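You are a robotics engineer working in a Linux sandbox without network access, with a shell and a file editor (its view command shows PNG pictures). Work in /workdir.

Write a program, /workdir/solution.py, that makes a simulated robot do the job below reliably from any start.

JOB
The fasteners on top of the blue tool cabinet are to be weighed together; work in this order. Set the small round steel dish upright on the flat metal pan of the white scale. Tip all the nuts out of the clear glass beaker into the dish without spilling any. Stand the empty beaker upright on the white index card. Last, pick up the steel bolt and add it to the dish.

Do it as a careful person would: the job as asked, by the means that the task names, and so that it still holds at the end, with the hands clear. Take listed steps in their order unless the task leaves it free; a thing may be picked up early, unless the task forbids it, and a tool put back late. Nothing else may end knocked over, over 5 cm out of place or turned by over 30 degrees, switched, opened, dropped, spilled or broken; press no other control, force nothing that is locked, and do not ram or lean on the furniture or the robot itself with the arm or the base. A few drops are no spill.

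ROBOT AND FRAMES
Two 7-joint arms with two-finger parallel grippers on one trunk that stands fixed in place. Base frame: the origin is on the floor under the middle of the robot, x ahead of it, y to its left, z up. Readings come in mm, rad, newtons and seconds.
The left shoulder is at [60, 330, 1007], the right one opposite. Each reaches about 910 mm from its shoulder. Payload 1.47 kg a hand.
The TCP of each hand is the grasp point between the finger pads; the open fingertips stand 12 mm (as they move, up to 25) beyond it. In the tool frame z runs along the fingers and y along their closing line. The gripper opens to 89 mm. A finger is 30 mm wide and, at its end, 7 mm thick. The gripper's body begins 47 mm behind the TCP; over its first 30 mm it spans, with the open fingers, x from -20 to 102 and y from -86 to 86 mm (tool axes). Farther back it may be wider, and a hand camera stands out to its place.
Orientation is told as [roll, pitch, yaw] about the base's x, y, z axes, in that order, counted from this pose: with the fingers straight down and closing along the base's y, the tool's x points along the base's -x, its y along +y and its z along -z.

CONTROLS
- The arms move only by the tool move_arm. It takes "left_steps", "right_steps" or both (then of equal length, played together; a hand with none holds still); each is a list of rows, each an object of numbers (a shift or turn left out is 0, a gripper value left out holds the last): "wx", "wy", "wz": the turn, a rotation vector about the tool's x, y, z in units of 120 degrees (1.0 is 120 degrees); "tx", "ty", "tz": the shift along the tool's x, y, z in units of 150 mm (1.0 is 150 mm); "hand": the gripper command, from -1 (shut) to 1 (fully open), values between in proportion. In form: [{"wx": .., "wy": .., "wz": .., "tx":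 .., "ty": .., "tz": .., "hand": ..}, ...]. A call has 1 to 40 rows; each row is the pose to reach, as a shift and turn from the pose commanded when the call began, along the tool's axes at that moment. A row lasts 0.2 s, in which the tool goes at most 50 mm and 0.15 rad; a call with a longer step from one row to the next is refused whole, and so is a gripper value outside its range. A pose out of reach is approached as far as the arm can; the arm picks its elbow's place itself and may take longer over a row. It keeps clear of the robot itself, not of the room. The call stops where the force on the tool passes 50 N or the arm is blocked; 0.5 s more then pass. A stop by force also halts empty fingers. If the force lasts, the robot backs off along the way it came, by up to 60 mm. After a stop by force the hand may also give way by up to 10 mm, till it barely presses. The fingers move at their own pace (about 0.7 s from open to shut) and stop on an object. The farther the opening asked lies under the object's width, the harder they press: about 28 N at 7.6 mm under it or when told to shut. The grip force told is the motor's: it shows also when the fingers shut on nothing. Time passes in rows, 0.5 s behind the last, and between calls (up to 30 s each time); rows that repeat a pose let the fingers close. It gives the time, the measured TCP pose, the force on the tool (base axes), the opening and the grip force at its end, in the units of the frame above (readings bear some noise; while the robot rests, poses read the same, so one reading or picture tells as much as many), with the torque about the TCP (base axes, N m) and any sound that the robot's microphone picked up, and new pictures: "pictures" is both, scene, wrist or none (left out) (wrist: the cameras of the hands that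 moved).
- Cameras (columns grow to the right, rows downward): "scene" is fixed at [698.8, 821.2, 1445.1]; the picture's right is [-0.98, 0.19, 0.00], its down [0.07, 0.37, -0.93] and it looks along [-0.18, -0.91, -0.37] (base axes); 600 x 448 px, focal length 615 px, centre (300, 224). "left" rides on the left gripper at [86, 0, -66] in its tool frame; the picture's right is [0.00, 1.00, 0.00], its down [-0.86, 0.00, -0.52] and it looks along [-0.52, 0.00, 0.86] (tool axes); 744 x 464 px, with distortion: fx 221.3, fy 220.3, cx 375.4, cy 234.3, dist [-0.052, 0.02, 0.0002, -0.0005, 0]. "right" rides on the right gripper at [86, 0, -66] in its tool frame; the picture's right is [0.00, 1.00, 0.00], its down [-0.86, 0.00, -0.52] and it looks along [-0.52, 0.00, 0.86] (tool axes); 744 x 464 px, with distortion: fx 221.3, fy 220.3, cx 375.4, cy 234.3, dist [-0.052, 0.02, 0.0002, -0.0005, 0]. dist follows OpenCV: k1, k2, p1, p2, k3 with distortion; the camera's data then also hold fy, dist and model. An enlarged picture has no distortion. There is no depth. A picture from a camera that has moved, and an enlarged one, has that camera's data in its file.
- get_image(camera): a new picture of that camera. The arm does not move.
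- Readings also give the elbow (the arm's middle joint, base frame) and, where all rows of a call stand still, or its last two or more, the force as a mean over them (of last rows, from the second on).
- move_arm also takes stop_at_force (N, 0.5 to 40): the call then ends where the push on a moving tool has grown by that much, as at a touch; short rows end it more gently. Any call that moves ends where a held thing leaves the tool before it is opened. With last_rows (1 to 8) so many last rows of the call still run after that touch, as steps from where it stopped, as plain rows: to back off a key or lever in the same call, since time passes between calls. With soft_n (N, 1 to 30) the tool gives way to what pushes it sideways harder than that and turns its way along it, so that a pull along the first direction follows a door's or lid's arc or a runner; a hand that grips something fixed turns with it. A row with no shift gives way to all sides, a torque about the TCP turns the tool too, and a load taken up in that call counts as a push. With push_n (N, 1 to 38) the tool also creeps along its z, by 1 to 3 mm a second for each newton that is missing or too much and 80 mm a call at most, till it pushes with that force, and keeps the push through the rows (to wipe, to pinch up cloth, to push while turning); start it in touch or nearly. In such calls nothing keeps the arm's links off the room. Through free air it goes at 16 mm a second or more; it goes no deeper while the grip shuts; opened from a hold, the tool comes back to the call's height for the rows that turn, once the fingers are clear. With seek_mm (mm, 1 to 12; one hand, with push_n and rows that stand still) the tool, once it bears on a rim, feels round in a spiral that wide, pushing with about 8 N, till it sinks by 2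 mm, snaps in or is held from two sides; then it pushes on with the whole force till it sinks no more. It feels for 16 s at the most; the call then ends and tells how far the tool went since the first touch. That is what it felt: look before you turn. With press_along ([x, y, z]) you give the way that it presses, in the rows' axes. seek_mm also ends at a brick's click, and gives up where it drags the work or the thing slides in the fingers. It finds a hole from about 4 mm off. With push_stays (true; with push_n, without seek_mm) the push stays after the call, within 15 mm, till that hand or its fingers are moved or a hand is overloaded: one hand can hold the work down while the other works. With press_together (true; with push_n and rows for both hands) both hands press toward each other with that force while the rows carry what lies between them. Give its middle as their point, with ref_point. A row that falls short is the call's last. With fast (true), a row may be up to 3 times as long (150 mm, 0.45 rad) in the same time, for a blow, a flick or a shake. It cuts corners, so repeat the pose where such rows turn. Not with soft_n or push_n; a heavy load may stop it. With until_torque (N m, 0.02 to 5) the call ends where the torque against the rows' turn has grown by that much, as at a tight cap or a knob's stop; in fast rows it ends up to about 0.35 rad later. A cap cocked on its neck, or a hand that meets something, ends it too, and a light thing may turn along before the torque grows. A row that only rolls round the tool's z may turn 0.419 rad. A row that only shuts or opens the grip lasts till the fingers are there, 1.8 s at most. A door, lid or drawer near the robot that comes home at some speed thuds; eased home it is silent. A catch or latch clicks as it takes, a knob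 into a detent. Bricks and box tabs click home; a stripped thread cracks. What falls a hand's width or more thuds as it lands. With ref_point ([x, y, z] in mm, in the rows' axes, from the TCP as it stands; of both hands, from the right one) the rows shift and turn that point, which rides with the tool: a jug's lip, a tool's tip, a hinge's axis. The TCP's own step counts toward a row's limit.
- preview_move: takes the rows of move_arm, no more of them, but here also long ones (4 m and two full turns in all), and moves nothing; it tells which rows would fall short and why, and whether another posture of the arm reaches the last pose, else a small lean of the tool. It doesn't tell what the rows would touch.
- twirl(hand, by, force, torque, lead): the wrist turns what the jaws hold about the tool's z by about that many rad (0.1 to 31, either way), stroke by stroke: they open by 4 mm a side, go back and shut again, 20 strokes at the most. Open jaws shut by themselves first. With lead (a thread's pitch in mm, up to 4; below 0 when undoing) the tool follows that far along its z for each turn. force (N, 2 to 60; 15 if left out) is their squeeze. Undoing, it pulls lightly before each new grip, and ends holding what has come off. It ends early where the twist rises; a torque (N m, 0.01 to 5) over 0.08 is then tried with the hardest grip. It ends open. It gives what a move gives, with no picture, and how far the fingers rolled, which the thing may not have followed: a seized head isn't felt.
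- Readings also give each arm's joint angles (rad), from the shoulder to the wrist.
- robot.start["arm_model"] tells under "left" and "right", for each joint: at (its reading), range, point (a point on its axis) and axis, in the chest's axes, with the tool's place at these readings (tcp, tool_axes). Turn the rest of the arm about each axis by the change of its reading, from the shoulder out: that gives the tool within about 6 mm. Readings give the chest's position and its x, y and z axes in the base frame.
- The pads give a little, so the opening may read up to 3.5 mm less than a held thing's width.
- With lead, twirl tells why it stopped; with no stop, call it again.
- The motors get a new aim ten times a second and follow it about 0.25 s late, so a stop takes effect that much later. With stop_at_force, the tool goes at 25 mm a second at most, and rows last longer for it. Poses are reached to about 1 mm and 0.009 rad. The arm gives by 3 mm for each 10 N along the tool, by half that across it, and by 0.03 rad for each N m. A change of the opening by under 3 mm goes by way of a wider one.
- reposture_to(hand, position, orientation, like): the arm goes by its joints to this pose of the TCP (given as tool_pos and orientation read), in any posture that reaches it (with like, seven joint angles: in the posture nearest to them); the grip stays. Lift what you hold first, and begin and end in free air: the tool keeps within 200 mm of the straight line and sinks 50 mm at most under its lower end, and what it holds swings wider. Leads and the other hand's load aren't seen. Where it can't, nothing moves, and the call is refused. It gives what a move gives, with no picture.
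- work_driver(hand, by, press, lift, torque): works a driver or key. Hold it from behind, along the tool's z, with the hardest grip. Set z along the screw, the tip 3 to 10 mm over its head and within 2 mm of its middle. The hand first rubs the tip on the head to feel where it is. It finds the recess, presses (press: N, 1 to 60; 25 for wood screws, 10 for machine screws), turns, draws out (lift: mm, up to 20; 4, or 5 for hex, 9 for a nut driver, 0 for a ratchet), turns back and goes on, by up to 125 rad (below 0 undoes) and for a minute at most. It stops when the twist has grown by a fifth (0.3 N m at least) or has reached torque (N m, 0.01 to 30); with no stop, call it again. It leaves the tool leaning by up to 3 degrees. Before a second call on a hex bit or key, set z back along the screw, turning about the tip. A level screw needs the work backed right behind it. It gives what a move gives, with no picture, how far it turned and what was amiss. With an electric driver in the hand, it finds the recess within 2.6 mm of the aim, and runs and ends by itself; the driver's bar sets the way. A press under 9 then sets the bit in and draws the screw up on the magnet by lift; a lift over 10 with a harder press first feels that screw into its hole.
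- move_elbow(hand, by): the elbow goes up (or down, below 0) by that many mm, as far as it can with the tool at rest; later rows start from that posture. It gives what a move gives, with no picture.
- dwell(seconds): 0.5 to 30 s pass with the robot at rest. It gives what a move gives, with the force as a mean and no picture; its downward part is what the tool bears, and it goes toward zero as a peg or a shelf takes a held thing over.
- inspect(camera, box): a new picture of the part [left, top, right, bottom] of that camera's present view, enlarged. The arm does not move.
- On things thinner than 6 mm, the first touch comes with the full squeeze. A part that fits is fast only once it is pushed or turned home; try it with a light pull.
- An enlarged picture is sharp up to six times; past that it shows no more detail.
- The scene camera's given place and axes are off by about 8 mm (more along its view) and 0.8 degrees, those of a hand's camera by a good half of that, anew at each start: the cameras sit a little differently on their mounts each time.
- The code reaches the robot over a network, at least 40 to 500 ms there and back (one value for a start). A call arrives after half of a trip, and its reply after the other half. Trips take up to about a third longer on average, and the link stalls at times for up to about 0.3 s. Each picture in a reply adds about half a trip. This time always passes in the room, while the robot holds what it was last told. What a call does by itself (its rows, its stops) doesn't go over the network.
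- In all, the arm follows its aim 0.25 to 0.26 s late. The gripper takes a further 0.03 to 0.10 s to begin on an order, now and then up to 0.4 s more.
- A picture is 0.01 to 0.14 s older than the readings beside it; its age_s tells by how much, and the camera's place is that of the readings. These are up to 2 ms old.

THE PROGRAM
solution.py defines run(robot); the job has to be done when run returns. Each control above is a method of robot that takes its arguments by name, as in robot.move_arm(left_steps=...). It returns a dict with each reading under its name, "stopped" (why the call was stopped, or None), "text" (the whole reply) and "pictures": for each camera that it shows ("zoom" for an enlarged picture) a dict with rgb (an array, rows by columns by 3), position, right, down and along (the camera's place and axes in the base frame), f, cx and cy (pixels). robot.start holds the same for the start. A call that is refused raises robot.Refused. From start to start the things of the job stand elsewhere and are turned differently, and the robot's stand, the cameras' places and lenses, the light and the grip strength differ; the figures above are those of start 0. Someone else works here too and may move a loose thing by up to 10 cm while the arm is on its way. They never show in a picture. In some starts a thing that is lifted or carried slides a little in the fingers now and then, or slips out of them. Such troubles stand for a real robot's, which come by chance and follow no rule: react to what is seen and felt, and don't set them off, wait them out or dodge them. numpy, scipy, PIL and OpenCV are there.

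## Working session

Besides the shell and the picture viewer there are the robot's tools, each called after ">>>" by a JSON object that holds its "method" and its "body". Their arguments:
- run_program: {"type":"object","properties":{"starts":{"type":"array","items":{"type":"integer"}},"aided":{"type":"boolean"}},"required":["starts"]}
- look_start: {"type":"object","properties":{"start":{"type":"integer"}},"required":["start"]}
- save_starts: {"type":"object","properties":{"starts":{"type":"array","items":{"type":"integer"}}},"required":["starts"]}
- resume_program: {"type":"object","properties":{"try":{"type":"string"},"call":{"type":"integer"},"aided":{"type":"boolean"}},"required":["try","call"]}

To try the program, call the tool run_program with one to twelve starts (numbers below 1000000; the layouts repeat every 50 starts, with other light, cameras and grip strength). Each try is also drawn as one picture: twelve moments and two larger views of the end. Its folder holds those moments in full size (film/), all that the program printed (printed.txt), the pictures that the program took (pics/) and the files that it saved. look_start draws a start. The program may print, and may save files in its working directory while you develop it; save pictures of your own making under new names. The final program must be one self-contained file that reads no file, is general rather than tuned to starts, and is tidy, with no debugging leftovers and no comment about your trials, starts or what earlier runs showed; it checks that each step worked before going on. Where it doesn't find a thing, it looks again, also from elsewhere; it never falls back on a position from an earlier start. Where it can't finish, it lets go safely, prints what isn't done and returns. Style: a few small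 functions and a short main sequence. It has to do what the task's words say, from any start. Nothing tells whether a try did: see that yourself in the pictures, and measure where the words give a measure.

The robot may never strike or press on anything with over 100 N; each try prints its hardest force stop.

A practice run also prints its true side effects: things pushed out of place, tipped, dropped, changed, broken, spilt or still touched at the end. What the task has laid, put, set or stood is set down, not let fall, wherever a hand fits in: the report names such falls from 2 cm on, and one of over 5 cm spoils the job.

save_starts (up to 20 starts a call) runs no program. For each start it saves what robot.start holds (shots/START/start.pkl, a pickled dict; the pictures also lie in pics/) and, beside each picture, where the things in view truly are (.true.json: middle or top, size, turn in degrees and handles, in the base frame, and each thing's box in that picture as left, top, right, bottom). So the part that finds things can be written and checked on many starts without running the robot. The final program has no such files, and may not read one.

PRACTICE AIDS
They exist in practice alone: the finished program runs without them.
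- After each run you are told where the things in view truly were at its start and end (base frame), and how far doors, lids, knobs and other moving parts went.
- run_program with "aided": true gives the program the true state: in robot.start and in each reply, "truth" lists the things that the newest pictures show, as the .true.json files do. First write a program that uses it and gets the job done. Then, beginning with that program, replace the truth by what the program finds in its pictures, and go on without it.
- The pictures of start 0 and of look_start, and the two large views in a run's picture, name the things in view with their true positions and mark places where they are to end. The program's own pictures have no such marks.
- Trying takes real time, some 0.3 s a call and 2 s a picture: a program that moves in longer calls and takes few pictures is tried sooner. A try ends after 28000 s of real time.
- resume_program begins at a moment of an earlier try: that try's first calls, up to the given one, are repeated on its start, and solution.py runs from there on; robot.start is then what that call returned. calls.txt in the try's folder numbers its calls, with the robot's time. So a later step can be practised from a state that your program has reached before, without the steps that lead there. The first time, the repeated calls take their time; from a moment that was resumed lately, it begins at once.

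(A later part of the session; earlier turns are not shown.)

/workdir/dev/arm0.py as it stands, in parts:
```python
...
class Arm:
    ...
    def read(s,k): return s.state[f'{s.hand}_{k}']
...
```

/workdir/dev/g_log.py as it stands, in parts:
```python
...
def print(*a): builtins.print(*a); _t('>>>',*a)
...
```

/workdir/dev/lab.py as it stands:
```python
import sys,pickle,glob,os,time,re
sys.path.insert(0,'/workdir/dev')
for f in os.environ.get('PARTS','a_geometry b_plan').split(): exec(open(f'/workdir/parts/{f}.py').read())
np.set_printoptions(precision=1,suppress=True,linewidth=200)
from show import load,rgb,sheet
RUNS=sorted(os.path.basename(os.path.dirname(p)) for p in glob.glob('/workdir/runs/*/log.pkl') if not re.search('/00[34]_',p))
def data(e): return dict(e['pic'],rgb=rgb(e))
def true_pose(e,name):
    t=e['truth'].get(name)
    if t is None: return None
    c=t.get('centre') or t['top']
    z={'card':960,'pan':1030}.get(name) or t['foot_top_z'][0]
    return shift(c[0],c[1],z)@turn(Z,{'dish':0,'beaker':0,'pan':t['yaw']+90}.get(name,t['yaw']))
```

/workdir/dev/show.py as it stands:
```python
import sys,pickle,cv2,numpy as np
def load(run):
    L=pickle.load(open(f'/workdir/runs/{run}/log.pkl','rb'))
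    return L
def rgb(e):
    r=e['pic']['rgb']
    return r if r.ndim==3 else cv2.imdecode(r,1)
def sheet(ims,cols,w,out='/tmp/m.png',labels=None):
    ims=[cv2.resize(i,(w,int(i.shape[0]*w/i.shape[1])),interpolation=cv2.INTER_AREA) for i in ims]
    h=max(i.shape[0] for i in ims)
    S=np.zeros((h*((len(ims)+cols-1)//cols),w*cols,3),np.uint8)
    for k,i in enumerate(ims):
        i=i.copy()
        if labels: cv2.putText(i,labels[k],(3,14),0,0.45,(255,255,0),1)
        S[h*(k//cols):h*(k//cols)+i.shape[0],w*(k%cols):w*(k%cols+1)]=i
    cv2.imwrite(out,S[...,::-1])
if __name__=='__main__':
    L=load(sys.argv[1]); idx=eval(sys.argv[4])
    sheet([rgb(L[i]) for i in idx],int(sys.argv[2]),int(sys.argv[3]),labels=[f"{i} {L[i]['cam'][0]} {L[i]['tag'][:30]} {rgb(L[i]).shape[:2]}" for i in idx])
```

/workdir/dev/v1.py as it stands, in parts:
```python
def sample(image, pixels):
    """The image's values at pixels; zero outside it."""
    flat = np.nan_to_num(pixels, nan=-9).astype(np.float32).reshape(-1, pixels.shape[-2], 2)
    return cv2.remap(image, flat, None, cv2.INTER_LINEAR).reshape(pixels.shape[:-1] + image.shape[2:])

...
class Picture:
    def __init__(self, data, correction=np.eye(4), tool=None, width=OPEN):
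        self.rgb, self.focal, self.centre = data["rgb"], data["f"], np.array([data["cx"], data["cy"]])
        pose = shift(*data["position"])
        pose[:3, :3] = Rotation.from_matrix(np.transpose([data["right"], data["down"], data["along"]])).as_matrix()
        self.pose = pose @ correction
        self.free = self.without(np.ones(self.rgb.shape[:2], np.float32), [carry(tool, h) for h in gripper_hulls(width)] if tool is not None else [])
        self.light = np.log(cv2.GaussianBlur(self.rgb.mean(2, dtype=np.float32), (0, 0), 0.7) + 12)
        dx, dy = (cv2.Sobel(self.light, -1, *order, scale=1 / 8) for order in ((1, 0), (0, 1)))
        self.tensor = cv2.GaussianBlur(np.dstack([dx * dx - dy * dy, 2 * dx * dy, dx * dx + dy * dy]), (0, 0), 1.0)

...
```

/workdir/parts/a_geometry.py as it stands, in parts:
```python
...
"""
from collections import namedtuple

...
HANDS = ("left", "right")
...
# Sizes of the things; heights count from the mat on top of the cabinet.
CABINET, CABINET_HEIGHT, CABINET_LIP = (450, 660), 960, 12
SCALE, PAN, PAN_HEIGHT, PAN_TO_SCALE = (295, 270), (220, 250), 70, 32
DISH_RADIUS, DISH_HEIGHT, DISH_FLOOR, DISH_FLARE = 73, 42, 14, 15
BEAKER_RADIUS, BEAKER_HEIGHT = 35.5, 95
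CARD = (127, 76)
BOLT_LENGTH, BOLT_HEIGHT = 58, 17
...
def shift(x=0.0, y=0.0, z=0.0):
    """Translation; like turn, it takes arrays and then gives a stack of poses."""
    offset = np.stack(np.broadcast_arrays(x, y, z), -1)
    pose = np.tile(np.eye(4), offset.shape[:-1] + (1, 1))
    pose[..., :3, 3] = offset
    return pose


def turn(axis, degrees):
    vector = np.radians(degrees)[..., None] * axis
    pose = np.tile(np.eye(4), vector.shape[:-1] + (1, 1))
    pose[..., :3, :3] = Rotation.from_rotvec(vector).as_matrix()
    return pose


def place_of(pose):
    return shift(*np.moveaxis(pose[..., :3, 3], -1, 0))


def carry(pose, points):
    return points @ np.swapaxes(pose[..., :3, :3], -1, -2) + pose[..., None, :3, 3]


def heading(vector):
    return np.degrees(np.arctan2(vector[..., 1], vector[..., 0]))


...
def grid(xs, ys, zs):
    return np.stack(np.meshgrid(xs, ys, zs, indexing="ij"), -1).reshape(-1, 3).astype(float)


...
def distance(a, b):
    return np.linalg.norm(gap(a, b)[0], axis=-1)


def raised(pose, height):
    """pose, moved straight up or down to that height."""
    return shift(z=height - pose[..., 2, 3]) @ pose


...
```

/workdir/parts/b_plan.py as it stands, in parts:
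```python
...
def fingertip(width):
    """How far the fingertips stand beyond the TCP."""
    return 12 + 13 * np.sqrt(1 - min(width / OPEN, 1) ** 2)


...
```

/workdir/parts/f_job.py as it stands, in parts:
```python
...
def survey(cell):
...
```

```bash
cd /workdir && cp parts/d_vision.py dev/d_vision_v1.py && cat > parts/d_vision.py <<'EOF'

# ---------------------------------------------------------------- pictures

CAMERA_SPREAD, FAINT_EDGE = (3, 3, 5, 0.4, 0.4, 0.4), 0.012


def sample(image, pixels):
    """The image's values at pixels; zero outside it."""
    flat = np.nan_to_num(pixels, nan=-9).astype(np.float32).reshape(-1, pixels.shape[-2], 2)
    return cv2.remap(image, flat, None, cv2.INTER_LINEAR).reshape(pixels.shape[:-1] + image.shape[2:])


def blur(image, sigma):
    return cv2.GaussianBlur(image, (0, 0), sigma)


def nudge(values):
    """The pose of a shift and a rotation vector in degrees."""
    return shift(*np.moveaxis(values[..., :3], -1, 0)) @ turn(values[..., 3:], 1.0)


def gripper_hulls(width):
    """Convex pieces, in tool axes, of what a hand's camera sees of its own gripper."""
    tip, hulls = fingertip(width), [grid((-24, 32), (-52, 52), (-47, -60))]
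    for side in (-1, 1):
        hulls.append(grid((-16, 16), side * (width / 2 + np.array([0, 9])), (tip - 2, tip - 42)))
        hulls.append(np.vstack([grid((-17, 17), side * (width / 2 + np.array([0, 25])), (tip - 37, tip - 56)),
                                grid((-17, 17), side * np.array([15, 60]), [-72])]))
    return hulls


class Camera:
    """A pinhole camera. The correction of its told pose is shared by all pictures of one hand."""

    def __init__(self, data, correction):
        self.focal, self.centre = data["f"], np.array([data["cx"], data["cy"]])
        axes = Rotation.from_matrix(np.transpose([data["right"], data["down"], data["along"]]))
        self.told, self.correction = shift(*data["position"]) @ turn(axes.as_rotvec(True), 1.0), correction

    @property
    def pose(self):
        return self.told @ self.correction

    def project(self, points):
        local = carry(np.linalg.inv(self.pose), points)
        return self.centre + self.focal * local[..., :2] / np.where(local[..., 2:] > 5, local[..., 2:], np.nan)


class Picture(Camera):
    """An undistorted picture. free marks what is not hidden; edges holds the doubled direction of its edges."""

    def __init__(self, data, correction, hidden=()):
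        super().__init__(data, correction)
        self.rgb, self.free = data["rgb"], np.ones(data["rgb"].shape[:2], np.float32)
        self.free = self.without(hidden)
        gray = blur(self.rgb.mean(2, dtype=np.float32), 0.7) + 15
        dx, dy = (cv2.Sobel(gray, -1, *order, scale=1 / 8) for order in ((1, 0), (0, 1)))
        energy = blur(dx * dx + dy * dy, 1)
        energy += 2 * np.median(energy) + (FAINT_EDGE * blur(gray, 3)) ** 2
        self.edges = blur(np.dstack([dx * dx - dy * dy, 2 * dx * dy]), 1) / energy[..., None]

    def without(self, hulls):
        """The free part of the picture, less the silhouettes of the convex hulls."""
        free = self.free.copy()
        for pixels in map(self.project, hulls):
            pixels = np.clip(pixels[np.isfinite(pixels[:, 0])], -9999, 9999).astype(np.int32)
            if len(pixels):
                cv2.fillConvexPoly(free, cv2.convexHull(pixels), 0)
                cv2.polylines(free, [cv2.convexHull(pixels)], True, 0, 5)
        return free


def matched_rays(pictures):
    """For each two pictures, the rays to the features that both show."""
    sift, features = cv2.SIFT_create(1500, contrastThreshold=0.01, enable_precise_upscale=True), []
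    for picture in pictures:
        spots, looks = sift.detectAndCompute(picture.rgb, np.uint8(picture.free))
        if len(spots) > 10:
            rays = (np.array([spot.pt for spot in spots]) - picture.centre) / picture.focal
            features.append((picture, np.c_[rays, np.ones(len(rays))], np.sqrt(looks / looks.sum(1, keepdims=True))))
    for (a, rays_a, looks_a), (b, rays_b, looks_b) in combinations(features, 2):
        sure = [best for best, second in cv2.BFMatcher().knnMatch(looks_a, looks_b, 2)
                if best.distance < 0.75 * second.distance]
        if sure and distance(a.told, b.told) > 40:
            yield a, b, rays_a[[match.queryIdx for match in sure]], rays_b[[match.trainIdx for match in sure]]


def ray_misses(a, b, rays_a, rays_b):
    """By how many pixels the matched rays of two pictures miss each other."""
    relative = np.linalg.inv(a.pose) @ b.pose
    essential = np.cross(relative[:3, 3], relative[:3, :3].T).T
    lines_a, lines_b = rays_b @ essential.T, rays_a @ essential
    slopes = np.hstack([lines_a[:, :2] / a.focal, lines_b[:, :2] / b.focal])
    return (rays_a * lines_a).sum(1) / np.linalg.norm(slopes, axis=1)


def calibrate(pictures, corrections):
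    """Set the cameras' corrections such that the rays to matched features meet."""
    def misses(values, pairs):
        for correction, change in zip(corrections, nudge(values.reshape(-1, 6) * CAMERA_SPREAD)):
            correction[:] = change
        return np.concatenate([0.3 * values] + [ray_misses(*pair) for pair in pairs])

    matches, values = list(matched_rays(pictures)), np.zeros(6 * len(corrections))
    for limit in (12, 2, 1):
        near = [np.abs(ray_misses(*pair)) < limit for pair in matches]
        pairs = [(a, b, rays_a[keep], rays_b[keep]) for (a, b, rays_a, rays_b), keep in zip(matches, near)]
        values = least_squares(misses, values, args=(pairs,), loss="soft_l1", f_scale=0.3).x
        misses(values, [])


# ---------------------------------------------------------------- outlines
# An outline is a pair of point sets: points on a thing's edges, and the same a little farther along them.

def ring(radius, height, count):
    angles = np.arange(count) * 360 / count
    return np.stack([turn(Z, angles + ahead)[:, :3, 0] * radius + Z * height for ahead in (0, 1)])


def line(start, end, count):
    parts = np.linspace(0.08, 0.92, count)[:, None]
    return np.stack([start + (parts + ahead) * np.subtract(end, start) for ahead in (0, 0.005)])


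def rectangle(middle, size, count):
    corners = np.array([(-1, -1, 0), (1, -1, 0), (1, 1, 0), (-1, 1, 0)]) * (*size, 0) / 2 + middle
    return np.hstack([line(corners[k - 1], corners[k], count) for k in range(4)])


OUTLINES = {
    "cabinet": rectangle((0, 0, 10), CABINET, 25),
    "pan": np.hstack([rectangle((0, 0, -2), PAN, 12), rectangle((150, -40, -15), (31, 110), 3),
                      line((177, -129, -17), (177, 129, -17), 12)]),
    "dish": np.hstack([ring(74.7, 41.5, 56), ring(63.5, 12, 28)]),
    "beaker": np.hstack([ring(34.4, 94, 48), ring(33.1, -1, 24)]),
    "card": rectangle((0, 0, 2), CARD, 12)}


def agreement(pictures, outline, poses, slack=0.3):
    """For each pose, how well the outline lies on the pictures' edges, give or take slack pixels; 1 at best."""
    total = seen = 0
    for picture in pictures:
        pixels, ahead = (picture.project(carry(poses, points)) for points in outline)
        x, y = np.moveaxis(np.nan_to_num(ahead - pixels, nan=1), -1, 0)
        edges, free = sample(blur(picture.edges, slack), pixels), sample(picture.free, pixels)
        across = (edges[..., 0] * (y * y - x * x) - edges[..., 1] * 2 * x * y) / (x * x + y * y + 1e-9)
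        total, seen = total + (free * across).mean(-1), seen + free.mean(-1)
    return total / np.maximum(seen, 0.6 * len(pictures) ** 0.7)


def settle(pictures, outline, pose, spread, count=200):
    """The score and pose of the outline's best fit near pose; spread tells how far it may be shifted and turned."""
    random = np.random.default_rng(0)
    values = random.normal(size=(5 * count, 6))
    for slack in (3, 2, 1.5, 1, 1, 1):
        scores = agreement(pictures, outline, pose @ nudge(values * spread), slack) - 0.002 * (values ** 2).sum(1)
        best = values[np.argsort(-scores)[:count // 10]]
        values = random.multivariate_normal(best.mean(0), 1.5 * np.cov(best.T), count)
    pose = pose @ nudge(best.mean(0) * spread)
    return agreement(pictures, outline, pose[None])[0], pose


# ---------------------------------------------------------------- patches
# A patch is a rectangle that stands out from its border in a view from straight above.

def inside(points, pose, size):
    return (np.abs((points - pose[:3, 3]) @ pose[:3, :2]) < np.divide(size, 2)).all(-1)


def lattice(centre, reach, step):
    """A square of level points round the place of centre."""
    steps = np.arange(-(reach // step), reach // step + 1) * step
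    return grid(steps, steps, [0]).reshape(len(steps), -1, 3) + centre[:3, 3]


def top_view(pictures, points, verdict, hulls, wanted):
    """The pictures' joint verdict on each wanted point, from -1 to 1; zero where none sees it."""
    total = seen = np.zeros(points.shape[:2], np.float32)
    for picture in pictures:
        pixels = picture.project(points)
        free = (sample(picture.without(hulls), pixels) > 0.99) & wanted
        if free.any():
            light = np.log(sample(picture.rgb, pixels) + np.float32(15))
            total, seen = total + free * np.clip(verdict(light, free), -1, 1), seen + free
    return total / np.maximum(seen, 1)


def mat_not_rim(light, free):
    colour = light[..., 2] - light[..., 0]
    blue = np.clip((colour - np.median(colour[free]) - 0.1) / 0.2, 0, 1)
    dark = np.clip((np.percentile(light[free], 70) - 0.6 - light.mean(-1)) / 0.3, 0, 1)
    return (1 - blue) * dark - blue


def lighter_than_mat(by):
    return lambda light, free: (light.mean(-1) - np.percentile(light.mean(-1)[free], 20) - by) / 0.2


Patch = namedtuple("Patch", "size border height step verdict")
PATCHES = {
    "cabinet": Patch(np.subtract(CABINET, 20), 10, CABINET_LIP, 6, mat_not_rim),
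    "pan": Patch((290, 262), 20, 50, 5, lighter_than_mat(0.5)),
    "card": Patch(CARD, 8, 2, 3, lighter_than_mat(0.8)),
    "bolt": Patch((BOLT_LENGTH, 11), 7, 6, 2, lighter_than_mat(0.45))}


def best_patch(field, points, patch, yaws):
    """The score and pose of the rectangle that best holds the field's high values, with low ones along its border."""
    step = points[1, 0, 0] - points[0, 0, 0]
    local, best = lattice(np.eye(4), np.hypot(*patch.size) / 2 + 1.5 * patch.border, step), (-1, None)
    for yaw in yaws:
        beyond = (np.abs(local @ turn(Z, yaw)[:3, :2]) - np.divide(patch.size, 2)).max(-1)
        core, wide = (np.clip(0.5 - (beyond - margin) / step, 0, 1) for margin in (0, patch.border))
        kernel = (core / core.sum() - (wide - core) / (wide - core).sum()) / 2
        scores = cv2.filter2D(field, -1, kernel, borderType=cv2.BORDER_CONSTANT)
        peak = np.unravel_index(scores.argmax(), scores.shape)
        if scores[peak] > best[0]:
            best = scores[peak], shift(*points[peak]) @ turn(Z, yaw)
    return best


def find_patch(patch, pictures, near, reach, hulls=(), cabinet=None):
    """The score and pose of the patch on the level of near, sought coarsely and then finely."""
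    radius = np.hypot(*patch.size) / 2 + patch.border
    yaw_step, pose = np.degrees(2 * patch.step / radius), near @ shift(z=patch.height)
    for step, yaws in ((patch.step, np.arange(0, 180, yaw_step)), (patch.step / 2, np.linspace(-1, 1, 9) * yaw_step)):
        points = lattice(pose, reach + radius, step)
        wanted = cabinet is None or inside(points, cabinet, np.subtract(CABINET, 22))
        field = top_view(pictures, points, patch.verdict, hulls, wanted)
        score, pose = best_patch(field, points, patch, heading(pose[:3, 0]) + yaws)
        reach = 10 * patch.step
    return score, pose @ shift(z=-patch.height)


# ---------------------------------------------------------------- finding the things

def hull(name, pose):
    """Points whose convex hull holds the thing."""
    if name in ("dish", "beaker"):
        radius, height = (DISH_RADIUS + 4, DISH_HEIGHT) if name == "dish" else (BEAKER_RADIUS + 3, BEAKER_HEIGHT)
        return carry(pose, np.vstack([ring(radius, 0, 16)[0], ring(radius, height, 16)[0]]))
    size, middle = {"pan": ((*SCALE, PAN_HEIGHT), (PAN_TO_SCALE, 0, -PAN_HEIGHT / 2)), "card": ((*CARD, 2), Z)}[name]
    return carry(pose, grid(*np.outer(np.add(size, (6, 6, 0)), (-0.5, 0.5))) + middle)


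def hulls_of(world, *names):
    return [hull(name, world[name]) for name in names if name in world]


def level(size):
    return size, size, 0, 0, 0, 0


def seek_cabinet(pictures, world, near, reach):
    score, pose = find_patch(PATCHES["cabinet"], pictures, near, reach)
    pose = pose @ turn(Z, 180.0 * (pose[:2, 0] @ pose[:2, 3] < 0))
    return score, settle(pictures, OUTLINES["cabinet"], pose, (4, 4, 0, 0, 0, 0.5))[1]


def seek_pan(pictures, world, near, reach):
    cabinet = world["cabinet"]
    body = find_patch(PATCHES["pan"], pictures, raised(near, cabinet[2, 3]), reach, (), cabinet)[1]
    poses = [body @ turn(Z, yaw) @ shift(-PAN_TO_SCALE, 0, PAN_HEIGHT) for yaw in (0, 90, 180, 270)]
    return max((settle(pictures, OUTLINES["pan"], pose, (10, 10, 0, 0, 0, 1.5), 100) for pose in poses), key=first)


def seek_round(name, pictures, world, near, reach):
    spots = lattice(raised(near, world["cabinet"][2, 3]), reach, 2 + reach / 130).reshape(-1, 3)
    spots = spots[inside(spots, world["cabinet"], np.subtract(CABINET, 60))]
    spots[inside(spots, world["pan"], PAN), 2] = world["pan"][2, 3]
    poses = shift(*spots.T)
    scores = agreement(pictures, OUTLINES[name][:, ::2], poses, 1.5)
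    return settle(pictures, OUTLINES[name], poses[scores.argmax()], level(2), 100)


def seek_card(pictures, world, near, reach):
    pose = find_patch(PATCHES["card"], pictures, near, reach, hulls_of(world, "pan", "dish"), world["cabinet"])[1]
    return settle(pictures, OUTLINES["card"], pose, (2, 2, 0, 0, 0, 1.5), 100)


def seek_bolt(pictures, world, near, reach):
    hulls = hulls_of(world, "pan", "dish", "beaker", "card")
    return find_patch(PATCHES["bolt"], pictures, near, reach, hulls, world["cabinet"])


def first(pair):
    return pair[0]


SEEKERS = {"cabinet": seek_cabinet, "pan": seek_pan, "dish": partial(seek_round, "dish"),
           "beaker": partial(seek_round, "beaker"), "card": seek_card, "bolt": seek_bolt}


def see_hold(picture, name, tool, hold):
    """The score and the hold in which the picture shows the thing between the fingers."""
    spread = {"dish": (5, 3, 5, 3, 7, 3), "beaker": (4, 1, 4, 1, 7, 1)}[name]
    score, seeming = settle([picture], carry(np.linalg.inv(hold), OUTLINES[name]), tool, spread, 600)
    return score, hold @ np.linalg.inv(seeming) @ tool
EOF
sed -i 's/^from collections import namedtuple$/from collections import namedtuple\nfrom functools import partial\nfrom itertools import combinations/; s/= (295, 270), (220, 250), 70, 32/= (295, 270), (229, 268), 70, 32/' parts/a_geometry.py
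cat > /tmp/t10.py <<'EOF'
import os; os.environ['PARTS']='a_geometry b_plan d_vision'
exec(open('/workdir/dev/lab.py').read())
def tp(e,n):
    P=true_pose(e,n)
    if P is not None and n=='beaker': P=place_of(P@turn(Z,e['truth']['beaker']['yaw'])@shift(2))
    return P
OUT={}
for run in [r for r in RUNS if len(sys.argv)<2 or r in sys.argv]:
    L=load(run); C={h:np.eye(4) for h in HANDS}
    def pic(e): return Picture(data(e),C[e['cam']],[carry(e['tool'],h) for h in gripper_hulls(e['w'])])
    t=time.time(); W={}
    home=[pic(e) for e in L[:2]]
    sc,W['cabinet']=seek_cabinet(home,W,shift(400,0,960),500); s=f'{run} cab {sc:.2f}'
    E=[e for e in L if e['tag'].startswith('survey/views')]; ps=[pic(e) for e in E]; e=E[-1]
    calibrate(home+ps,list(C.values()))
    for n in SEEKERS:
        sc,W[n]=SEEKERS[n](ps,W,W['cabinet'],30 if n=='cabinet' else 330)
        s+=f' | {n} {sc:.2f} '+str(W[n][:2,3]-(0 if n=='cabinet' else tp(e,n)[:2,3]))
    print(s,'t=%.0f'%(time.time()-t),flush=True); OUT[run]=(W,C)
pickle.dump(OUT,open('/workdir/dev/survey.pkl','wb'))
EOF
OMP_NUM_THREADS=1 timeout 570 python3 /tmp/t10.py 2>&1
```

```text
005_start0 cab 0.51 | cabinet 0.53 [664.6  23. ] | pan 0.89 [-0.3  1.3] | dish 0.87 [ 1.9 -2.2] | beaker 0.49 [-0.4  0.3] | card 0.94 [-0.2 -1.7] | bolt 0.80 [-1.4 -3. ] t=24
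005_start2 cab 0.56 | cabinet 0.53 [668.7  19. ] | pan 0.86 [-1.8 -3.4] | dish 0.92 [-1.1 -1. ] | beaker 0.52 [0.7 0.1] | card 0.99 [-0.9  0.1] | bolt 0.74 [-0.3 -2. ] t=22
005_start7 cab 0.57 | cabinet 0.53 [ 519.8 -493.5] | pan 0.91 [ 0.7 -0.4] | dish 0.88 [ 0.2 -1.3] | beaker 0.53 [ 0.7 -1.3] | card 0.98 [-1.1 -1.6] | bolt 0.77 [-0.2 -1.5] t=22
006_start10 cab 0.50 | cabinet 0.40 [615.7  23.7] | pan 0.90 [2.3 1.5] | dish 0.79 [ 2.9 -2.9] | beaker 0.51 [ 1.3 -1.5] | card 0.99 [ 0.1 -0.8] | bolt 0.76 [-1.3  1.7] t=16
006_start11 cab 0.53 | cabinet 0.52 [665.2 -25.8] | pan 0.90 [-0.7  1.5] | dish 0.90 [ 1.4 -1.4] | beaker 0.62 [-0.7 -1.5] | card 0.91 [ 0.2 -0.9] | bolt 0.69 [ 2.2 -0.8] t=14
006_start3 cab 0.51 | cabinet 0.44 [620.  -29.1] | pan 0.90 [-0.3  0.2] | dish 0.84 [-0.5 -1.2] | beaker 0.56 [-0.5  0.4] | card 0.97 [ 0.1 -0.4] | bolt 0.75 [-0.   0.9] t=15
006_start4 cab 0.55 | cabinet 0.52 [668.2  69.2] | pan 0.90 [0.1 0.7] | dish 0.88 [1.9 0.1] | beaker 0.50 [0.1 0.6] | card 0.99 [ 0.4 -0.9] | bolt 0.71 [ 0.2 -1.8] t=15
006_start5 cab 0.56 | cabinet 0.51 [669.9  21. ] | pan 0.91 [-2.7 -0.8] | dish 0.90 [-1.   0.4] | beaker 0.52 [-0.1  1.1] | card 0.98 [-0.6  0.7] | bolt 0.70 [-0.1  1. ] t=15
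006_start6 cab 0.49 | cabinet 0.46 [667.8  20.7] | pan 0.91 [ 0.  -0.5] | dish 0.80 [-1.8 -1.6] | beaker 0.57 [-0.6 -0. ] | card 0.99 [-0.5  0.3] | bolt 0.72 [ 0.8 -0.3] t=15
006_start8 cab 0.53 | cabinet 0.43 [667.8  23.9] | pan 0.90 [0.6 2.3] | dish 0.83 [1.4 0.4] | beaker 0.57 [1.6 1. ] | card 0.93 [0.8 1.2] | bolt 0.74 [-0.2  1.9] t=15
006_start9 cab 0.50 | cabinet 0.55 [669.5  20.6] | pan 0.90 [-2.6 -1.6] | dish 0.92 [-1.5  1. ] | beaker 0.51 [-1.1  1. ] | card 0.93 [-0.4  1.3] | bolt 0.67 [-1.5  0.6] t=15
```

```bash
cd /workdir && cat > /tmp/t11.py <<'EOF'
import os; os.environ['PARTS']='a_geometry b_plan d_vision'
exec(open('/workdir/dev/lab.py').read())
SV=pickle.load(open('/workdir/dev/survey.pkl','rb'))
CAB={'005_start7':shift(518,-490,960)@turn(Z,-45),'006_start10':shift(612,20,960),'006_start11':shift(662,-30,960),'006_start3':shift(612,-30,960),'006_start4':shift(662,70,960)}
R={}; ims=[]
for run in RUNS:
    L=load(run); W,C=SV[run]; T=CAB.get(run,shift(662,20,960))
    ps=[Picture(data(e),C[e['cam']],[carry(e['tool'],h) for h in gripper_hulls(e['w'])]) for e in L if e['tag'].startswith('survey/views')]
    def rec(k,P): D=np.linalg.inv(T)@P; R.setdefault(k,[]).append([*D[:2,3],(heading(D[:3,0])+90)%180-90])
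    P=find_patch(PATCHES['cabinet'],ps,W['cabinet'],30)[1]; rec('patch',P)
    for k,o in {'mid':rectangle((0,0,11),(443,653),25),'both':np.hstack([rectangle((0,0,10),(451,661),25),rectangle((0,0,12),(434,644),25)]),'out':rectangle((0,0,10),(454,664),25)}.items():
        rec(k,settle(ps,o,P,(4,4,0,0,0,.5))[1])
    if run in('005_start0','006_start4'):
        for p in ps[1::2]:
            pts=carry(T,grid(np.arange(-260,260,1.),np.arange(-360,-100,1.),[11])).reshape(520,-1,3)
            im=cv2.convertScaleAbs(np.sqrt(sample(p.rgb,p.project(pts))/255.)*255); 
            for r in (35,485): im[r,::4]=(255,0,0)
            im[::4,30]=(255,0,0); ims.append(im)
for k,v in R.items(): print(k,np.mean(v,0),np.round(np.std(v,0),2).tolist())
sheet(ims,8,260)
EOF
OMP_NUM_THREADS=1 timeout 570 python3 /tmp/t11.py 2>&1
```

```text
patch [ 1.9 -3.6 -0.1] [1.26, 1.48, 0.2]
mid [3.5 1.  0. ] [1.34, 2.55, 0.2]
both [ 2.4 -0.1  0. ] [0.61, 1.62, 0.24]
out [7.4 1.2 0.1] [2.06, 1.37, 0.18]
```

View /tmp/m.png

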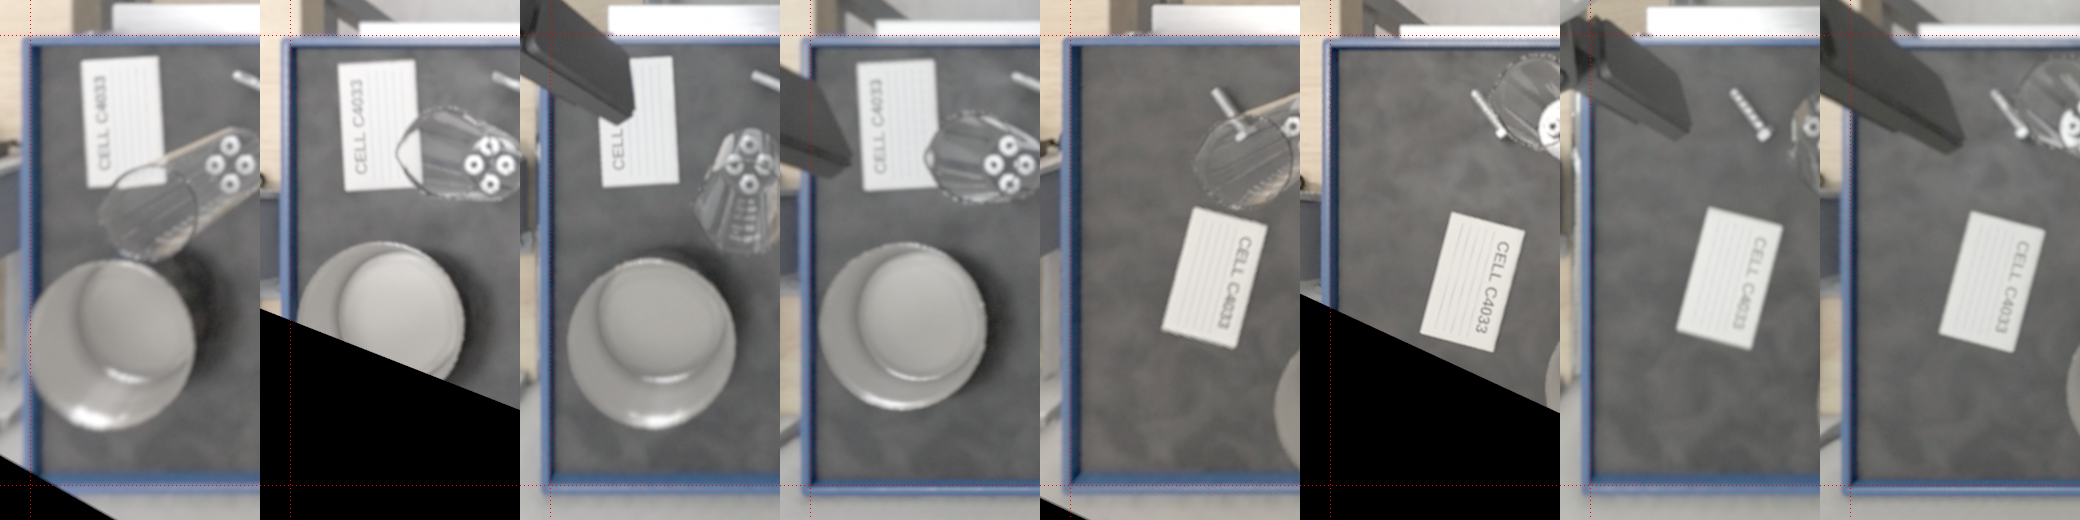

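```bash
cd /workdir && sed -i 's/CABINET_LIP = (450, 660), 960, 12/CABINET_LIP = (458, 674), 960, 12/' parts/a_geometry.py && sed -i 's/"cabinet": rectangle((0, 0, 10), CABINET, 25),/"cabinet": np.hstack([rectangle((0, 0, 10), CABINET, 25), rectangle((0, 0, 12), np.subtract(CABINET, 18), 25)]),/' parts/d_vision.py && (OMP_NUM_THREADS=1 python3 /tmp/t10.py | cut -c1-60) && cat > /tmp/t12.py <<'EOF'
import os; os.environ['PARTS']='a_geometry b_plan d_vision'
exec(open('/workdir/dev/lab.py').read())
SV=pickle.load(open('/workdir/dev/survey.pkl','rb'))
def tp(e,n):
    P=true_pose(e,n)
    if P is not None and n=='beaker': P=place_of(P@turn(Z,e['truth']['beaker']['yaw'])@shift(2))
    return P
ST={}
for run in RUNS:
    L=load(run); W,C=SV[run]; cnt={}
    for i,e in enumerate(L):
        if not e['tag'].endswith('check/look'): continue
        f=e['finds'][0]; n=f['name']; w=dict(f['world'],cabinet=W['cabinet'])
        hid=[carry(e['tool'],h) for h in gripper_hulls(e['w'])]
        if e['tag'].startswith('set_dish_on_scale/check') and n=='pan': hid.append(hull('dish',tp(e,'dish')))
        if e['tag'].startswith('pour_nuts/check'): pass
        p=Picture(data(e),C[e['cam']],hid); t=time.time()
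        sc,P=SEEKERS[n]([p],w,f['near'],130); d=P[:2,3]-tp(e,n)[:2,3]
        k=cnt[e['tag'],n]=cnt.get((e['tag'],n),-1)+1
        ST.setdefault((e['tag'][:-11],n,k%3),[]).append((sc,np.hypot(*d),time.time()-t))
        if np.hypot(*d)>4: print('BAD',run,i,e['tag'],n,'%.2f'%sc,d,flush=True)
for k,v in ST.items():
    v=np.array(v); print(k,'score min %.2f med %.2f'%(v[:,0].min(),np.median(v[:,0])),'err med %.1f max %.1f'%(np.median(v[:,1]),v[:,1].max()),'t %.1f'%v[:,2].mean())
EOF
OMP_NUM_THREADS=1 timeout 400 python3 /tmp/t12.py 2>&1
```

```text
005_start0 cab 0.48 | cabinet 0.55 [666.5  23.9] | pan 0.89 
005_start2 cab 0.56 | cabinet 0.47 [667.2  19.8] | pan 0.86 
005_start7 cab 0.57 | cabinet 0.51 [ 522.6 -491. ] | pan 0.9
006_start10 cab 0.50 | cabinet 0.43 [617.   23.3] | pan 0.90
006_start11 cab 0.50 | cabinet 0.54 [666.5 -25.4] | pan 0.90
006_start3 cab 0.49 | cabinet 0.44 [618.1 -26.9] | pan 0.90 
006_start4 cab 0.53 | cabinet 0.51 [668.6  73.3] | pan 0.90 
006_start5 cab 0.56 | cabinet 0.49 [667.   21.7] | pan 0.91 
006_start6 cab 0.48 | cabinet 0.47 [667.7  23.2] | pan 0.90 
006_start8 cab 0.51 | cabinet 0.45 [667.9  24.8] | pan 0.90 
006_start9 cab 0.49 | cabinet 0.48 [666.9  21.5] | pan 0.91 
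BAD 005_start0 25 stand_beaker_on_card/check/look card 0.60 [15.2  0.3]
BAD 005_start0 28 add_bolt/pick_up/check/look bolt 0.83 [2. 5.]
BAD 005_start0 29 add_bolt/pick_up/check/look bolt 0.82 [2. 6.]
BAD 005_start0 30 add_bolt/pick_up/check/look bolt 0.75 [ 5. 14.]
BAD 005_start2 26 stand_beaker_on_card/check/look card 0.61 [-3.8 -2.1]
BAD 005_start2 28 add_bolt/pick_up/check/look bolt 0.81 [4. 4.]
BAD 005_start2 29 add_bolt/pick_up/check/look bolt 0.81 [6. 7.]
BAD 005_start2 30 add_bolt/pick_up/check/look bolt 0.72 [10. 12.]
BAD 005_start7 11 set_dish_on_scale/pick_up/check/look dish 0.82 [2.8 4. ]
BAD 005_start7 18 set_dish_on_scale/check/look pan 0.43 [ -6.1 -35.6]
BAD 005_start7 32 add_bolt/pick_up/check/look bolt 0.79 [ 7. -9.]
BAD 005_start7 33 add_bolt/pick_up/check/look bolt 0.82 [  8. -11.]
BAD 006_start10 12 set_dish_on_scale/pick_up/check/look dish 0.86 [ 3.8 -1.4]
BAD 006_start10 32 stand_beaker_on_card/check/look card 0.34 [-0.4 40.8]
BAD 006_start10 34 add_bolt/pick_up/check/look bolt 0.68 [  4. -12.]
BAD 006_start10 39 add_bolt/pick_up/check/look bolt 0.67 [  4. -12.]
BAD 006_start10 45 add_bolt/pick_up/check/look bolt 0.78 [-5.  1.]
BAD 006_start10 46 add_bolt/pick_up/check/look bolt 0.85 [-7.  1.]
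BAD 006_start10 47 add_bolt/pick_up/check/look bolt 0.57 [-12.   1.]
BAD 006_start10 51 add_bolt/pick_up/check/look bolt 0.81 [-5.  0.]
BAD 006_start10 52 add_bolt/pick_up/check/look bolt 0.87 [-7. -1.]
BAD 006_start10 53 add_bolt/pick_up/check/look bolt 0.63 [-12.  -1.]
BAD 006_start11 14 set_dish_on_scale/check/look pan 0.44 [ 87.7 -29.7]
BAD 006_start11 26 stand_beaker_on_card/check/look card 0.50 [0.4 4.4]
BAD 006_start11 29 add_bolt/pick_up/check/look bolt 0.61 [-7. -3.]
BAD 006_start11 34 add_bolt/pick_up/check/look bolt 0.60 [-4. -2.]
BAD 006_start11 39 add_bolt/pick_up/check/look bolt 0.82 [-5.  1.]
BAD 006_start11 42 add_bolt/pick_up/check/look bolt 0.77 [-4.  1.]
BAD 006_start11 43 add_bolt/pick_up/check/look bolt 0.82 [-5.  1.]
BAD 006_start11 44 add_bolt/pick_up/check/look bolt 0.64 [-10.   0.]
BAD 006_start3 11 set_dish_on_scale/pick_up/check/look dish 0.96 [ 9.1 -5.6]
BAD 006_start3 30 stand_beaker_on_card/check/look card 0.52 [23.8  4.3]
BAD 006_start3 33 add_bolt/pick_up/check/look bolt 0.78 [ 2. -4.]
BAD 006_start3 34 add_bolt/pick_up/check/look bolt 0.42 [ 2. -8.]
BAD 006_start4 28 add_bolt/pick_up/check/look bolt 0.72 [-2. -4.]
BAD 006_start4 29 add_bolt/pick_up/check/look bolt 0.71 [-2. -4.]
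BAD 006_start4 30 add_bolt/pick_up/check/look bolt 0.40 [-5. -8.]
BAD 006_start5 26 stand_beaker_on_card/check/look card 0.41 [ 34.9 -18.7]
BAD 006_start6 14 set_dish_on_scale/pick_up/check/look dish 0.91 [-2.3 -4. ]
BAD 006_start6 33 add_bolt/pick_up/check/look bolt 0.71 [-4. -1.]
BAD 006_start8 14 set_dish_on_scale/check/look pan 0.26 [49.7 -9.1]
BAD 006_start8 26 stand_beaker_on_card/check/look card 0.35 [  3.1 -15.9]
BAD 006_start8 29 add_bolt/pick_up/check/look bolt 0.64 [-3. -3.]
BAD 006_start8 30 add_bolt/pick_up/check/look bolt 0.44 [-4. -5.]
BAD 006_start9 11 set_dish_on_scale/pick_up/check/look dish 0.94 [-0.9 10.9]
BAD 006_start9 30 stand_beaker_on_card/check/look card 0.18 [26.4 38.5]
BAD 006_start9 32 add_bolt/pick_up/check/look bolt 0.68 [-5. -3.]
BAD 006_start9 33 add_bolt/pick_up/check/look bolt 0.70 [-6. -4.]
('set_dish_on_scale/pick_up', 'dish', 0) score min 0.86 med 0.92 err med 1.6 max 3.5 t 0.3
('set_dish_on_scale/pick_up', 'dish', 1) score min 0.82 med 0.93 err med 1.7 max 10.9 t 0.2
('set_dish_on_scale/pick_up', 'dish', 2) score min 0.84 med 0.91 err med 1.5 max 4.6 t 0.2
('set_dish_on_scale', 'pan', 0) score min 0.26 med 0.63 err med 2.5 max 92.6 t 1.7
('set_dish_on_scale', 'dish', 0) score min 0.75 med 0.82 err med 2.2 max 3.9 t 0.4
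('pour_nuts/pick_up', 'beaker', 0) score min 0.57 med 0.62 err med 1.4 max 2.1 t 0.2
('pour_nuts/pick_up', 'beaker', 1) score min 0.55 med 0.60 err med 1.5 max 2.0 t 0.2
('pour_nuts/pick_up', 'beaker', 2) score min 0.59 med 0.70 err med 1.5 max 2.2 t 0.2
('pour_nuts', 'dish', 0) score min 0.80 med 0.83 err med 1.7 max 3.0 t 0.3
('stand_beaker_on_card', 'card', 0) score min 0.60 med 0.91 err med 1.8 max 15.2 t 0.8
('stand_beaker_on_card', 'card', 1) score min 0.18 med 0.52 err med 4.4 max 46.7 t 0.8
('stand_beaker_on_card', 'beaker', 0) score min 0.64 med 0.66 err med 1.2 max 2.5 t 0.2
('add_bolt/pick_up', 'bolt', 0) score min 0.64 med 0.75 err med 5.1 max 12.6 t 0.6
('add_bolt/pick_up', 'bolt', 1) score min 0.60 med 0.76 err med 4.5 max 13.6 t 0.5
('add_bolt/pick_up', 'bolt', 2) score min 0.40 med 0.64 err med 4.4 max 15.6 t 0.5
('add_bolt', 'dish', 0) score min 0.65 med 0.87 err med 1.1 max 2.1 t 0.3
('add_bolt', 'dish', 1) score min 0.73 med 0.89 err med 1.2 max 2.9 t 0.3
```

```bash
cd /workdir && cat > /tmp/t13.py <<'EOF'
import os; os.environ['PARTS']='a_geometry b_plan d_vision'
exec(open('/workdir/dev/lab.py').read())
SV=pickle.load(open('/workdir/dev/survey.pkl','rb'))
ims=[];lab=[]
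for run,idx in (('005_start0',(4,28,29,30)),('005_start2',(28,30)),('005_start7',(32,33)),('006_start10',(34,45,46,47)),('006_start11',(29,39)),('006_start3',(33,34)),('006_start8',(28,29,30)),('005_start0',(33,34)),('005_start2',(33,34)),('005_start7',(37,))):
    L=load(run); W,C=SV[run]
    for i in idx:
        e=L[i]; p=Picture(data(e),C[e['cam']],[carry(e['tool'],h) for h in gripper_hulls(e['w'])])
        T=true_pose(e,'bolt'); pts=carry(T,grid(np.arange(-30,30,.25),np.arange(-45,45,.25),[7])[:,[1,0,2]]).reshape(240,-1,3)
        px=p.project(pts); im=cv2.convertScaleAbs(np.sqrt(sample(p.rgb,px)/255.)*255); im[...,2][sample(p.free,px)<.5]=160
        im[::4,180-116]=im[::4,180+116]=(255,0,0); im[120,::8]=(255,0,0); ims.append(im); lab.append(f'{run[9:]} {i}')
sheet(ims,6,320,labels=lab)
ims=[];lab=[]
for run,idx in (('005_start0',(25,26)),('006_start10',(31,32)),('006_start3',(29,30)),('006_start5',(25,26)),('006_start9',(29,30)),('006_start8',(25,26))):
    L=load(run); W,C=SV[run]
    for i in idx:
        e=L[i]; p=Picture(data(e),C[e['cam']],[carry(e['tool'],h) for h in gripper_hulls(e['w'])]); im=p.rgb.copy()
        for u in p.project(carry(W['card'],OUTLINES['card'][0])): cv2.circle(im,tuple(u.round().astype(int)),1,(255,0,0),-1)
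        ims.append(im[120:,170:580]); lab.append(f'{run[9:]} {i}')
sheet(ims,6,320,'/tmp/m2.png',labels=lab)
a,b=cv2.imread('/tmp/m.png'),cv2.imread('/tmp/m2.png'); cv2.imwrite('/tmp/m.png',np.vstack([a,b]))
EOF
OMP_NUM_THREADS=1 timeout 570 python3 /tmp/t13.py 2>&1
```

```text
(no output)
```

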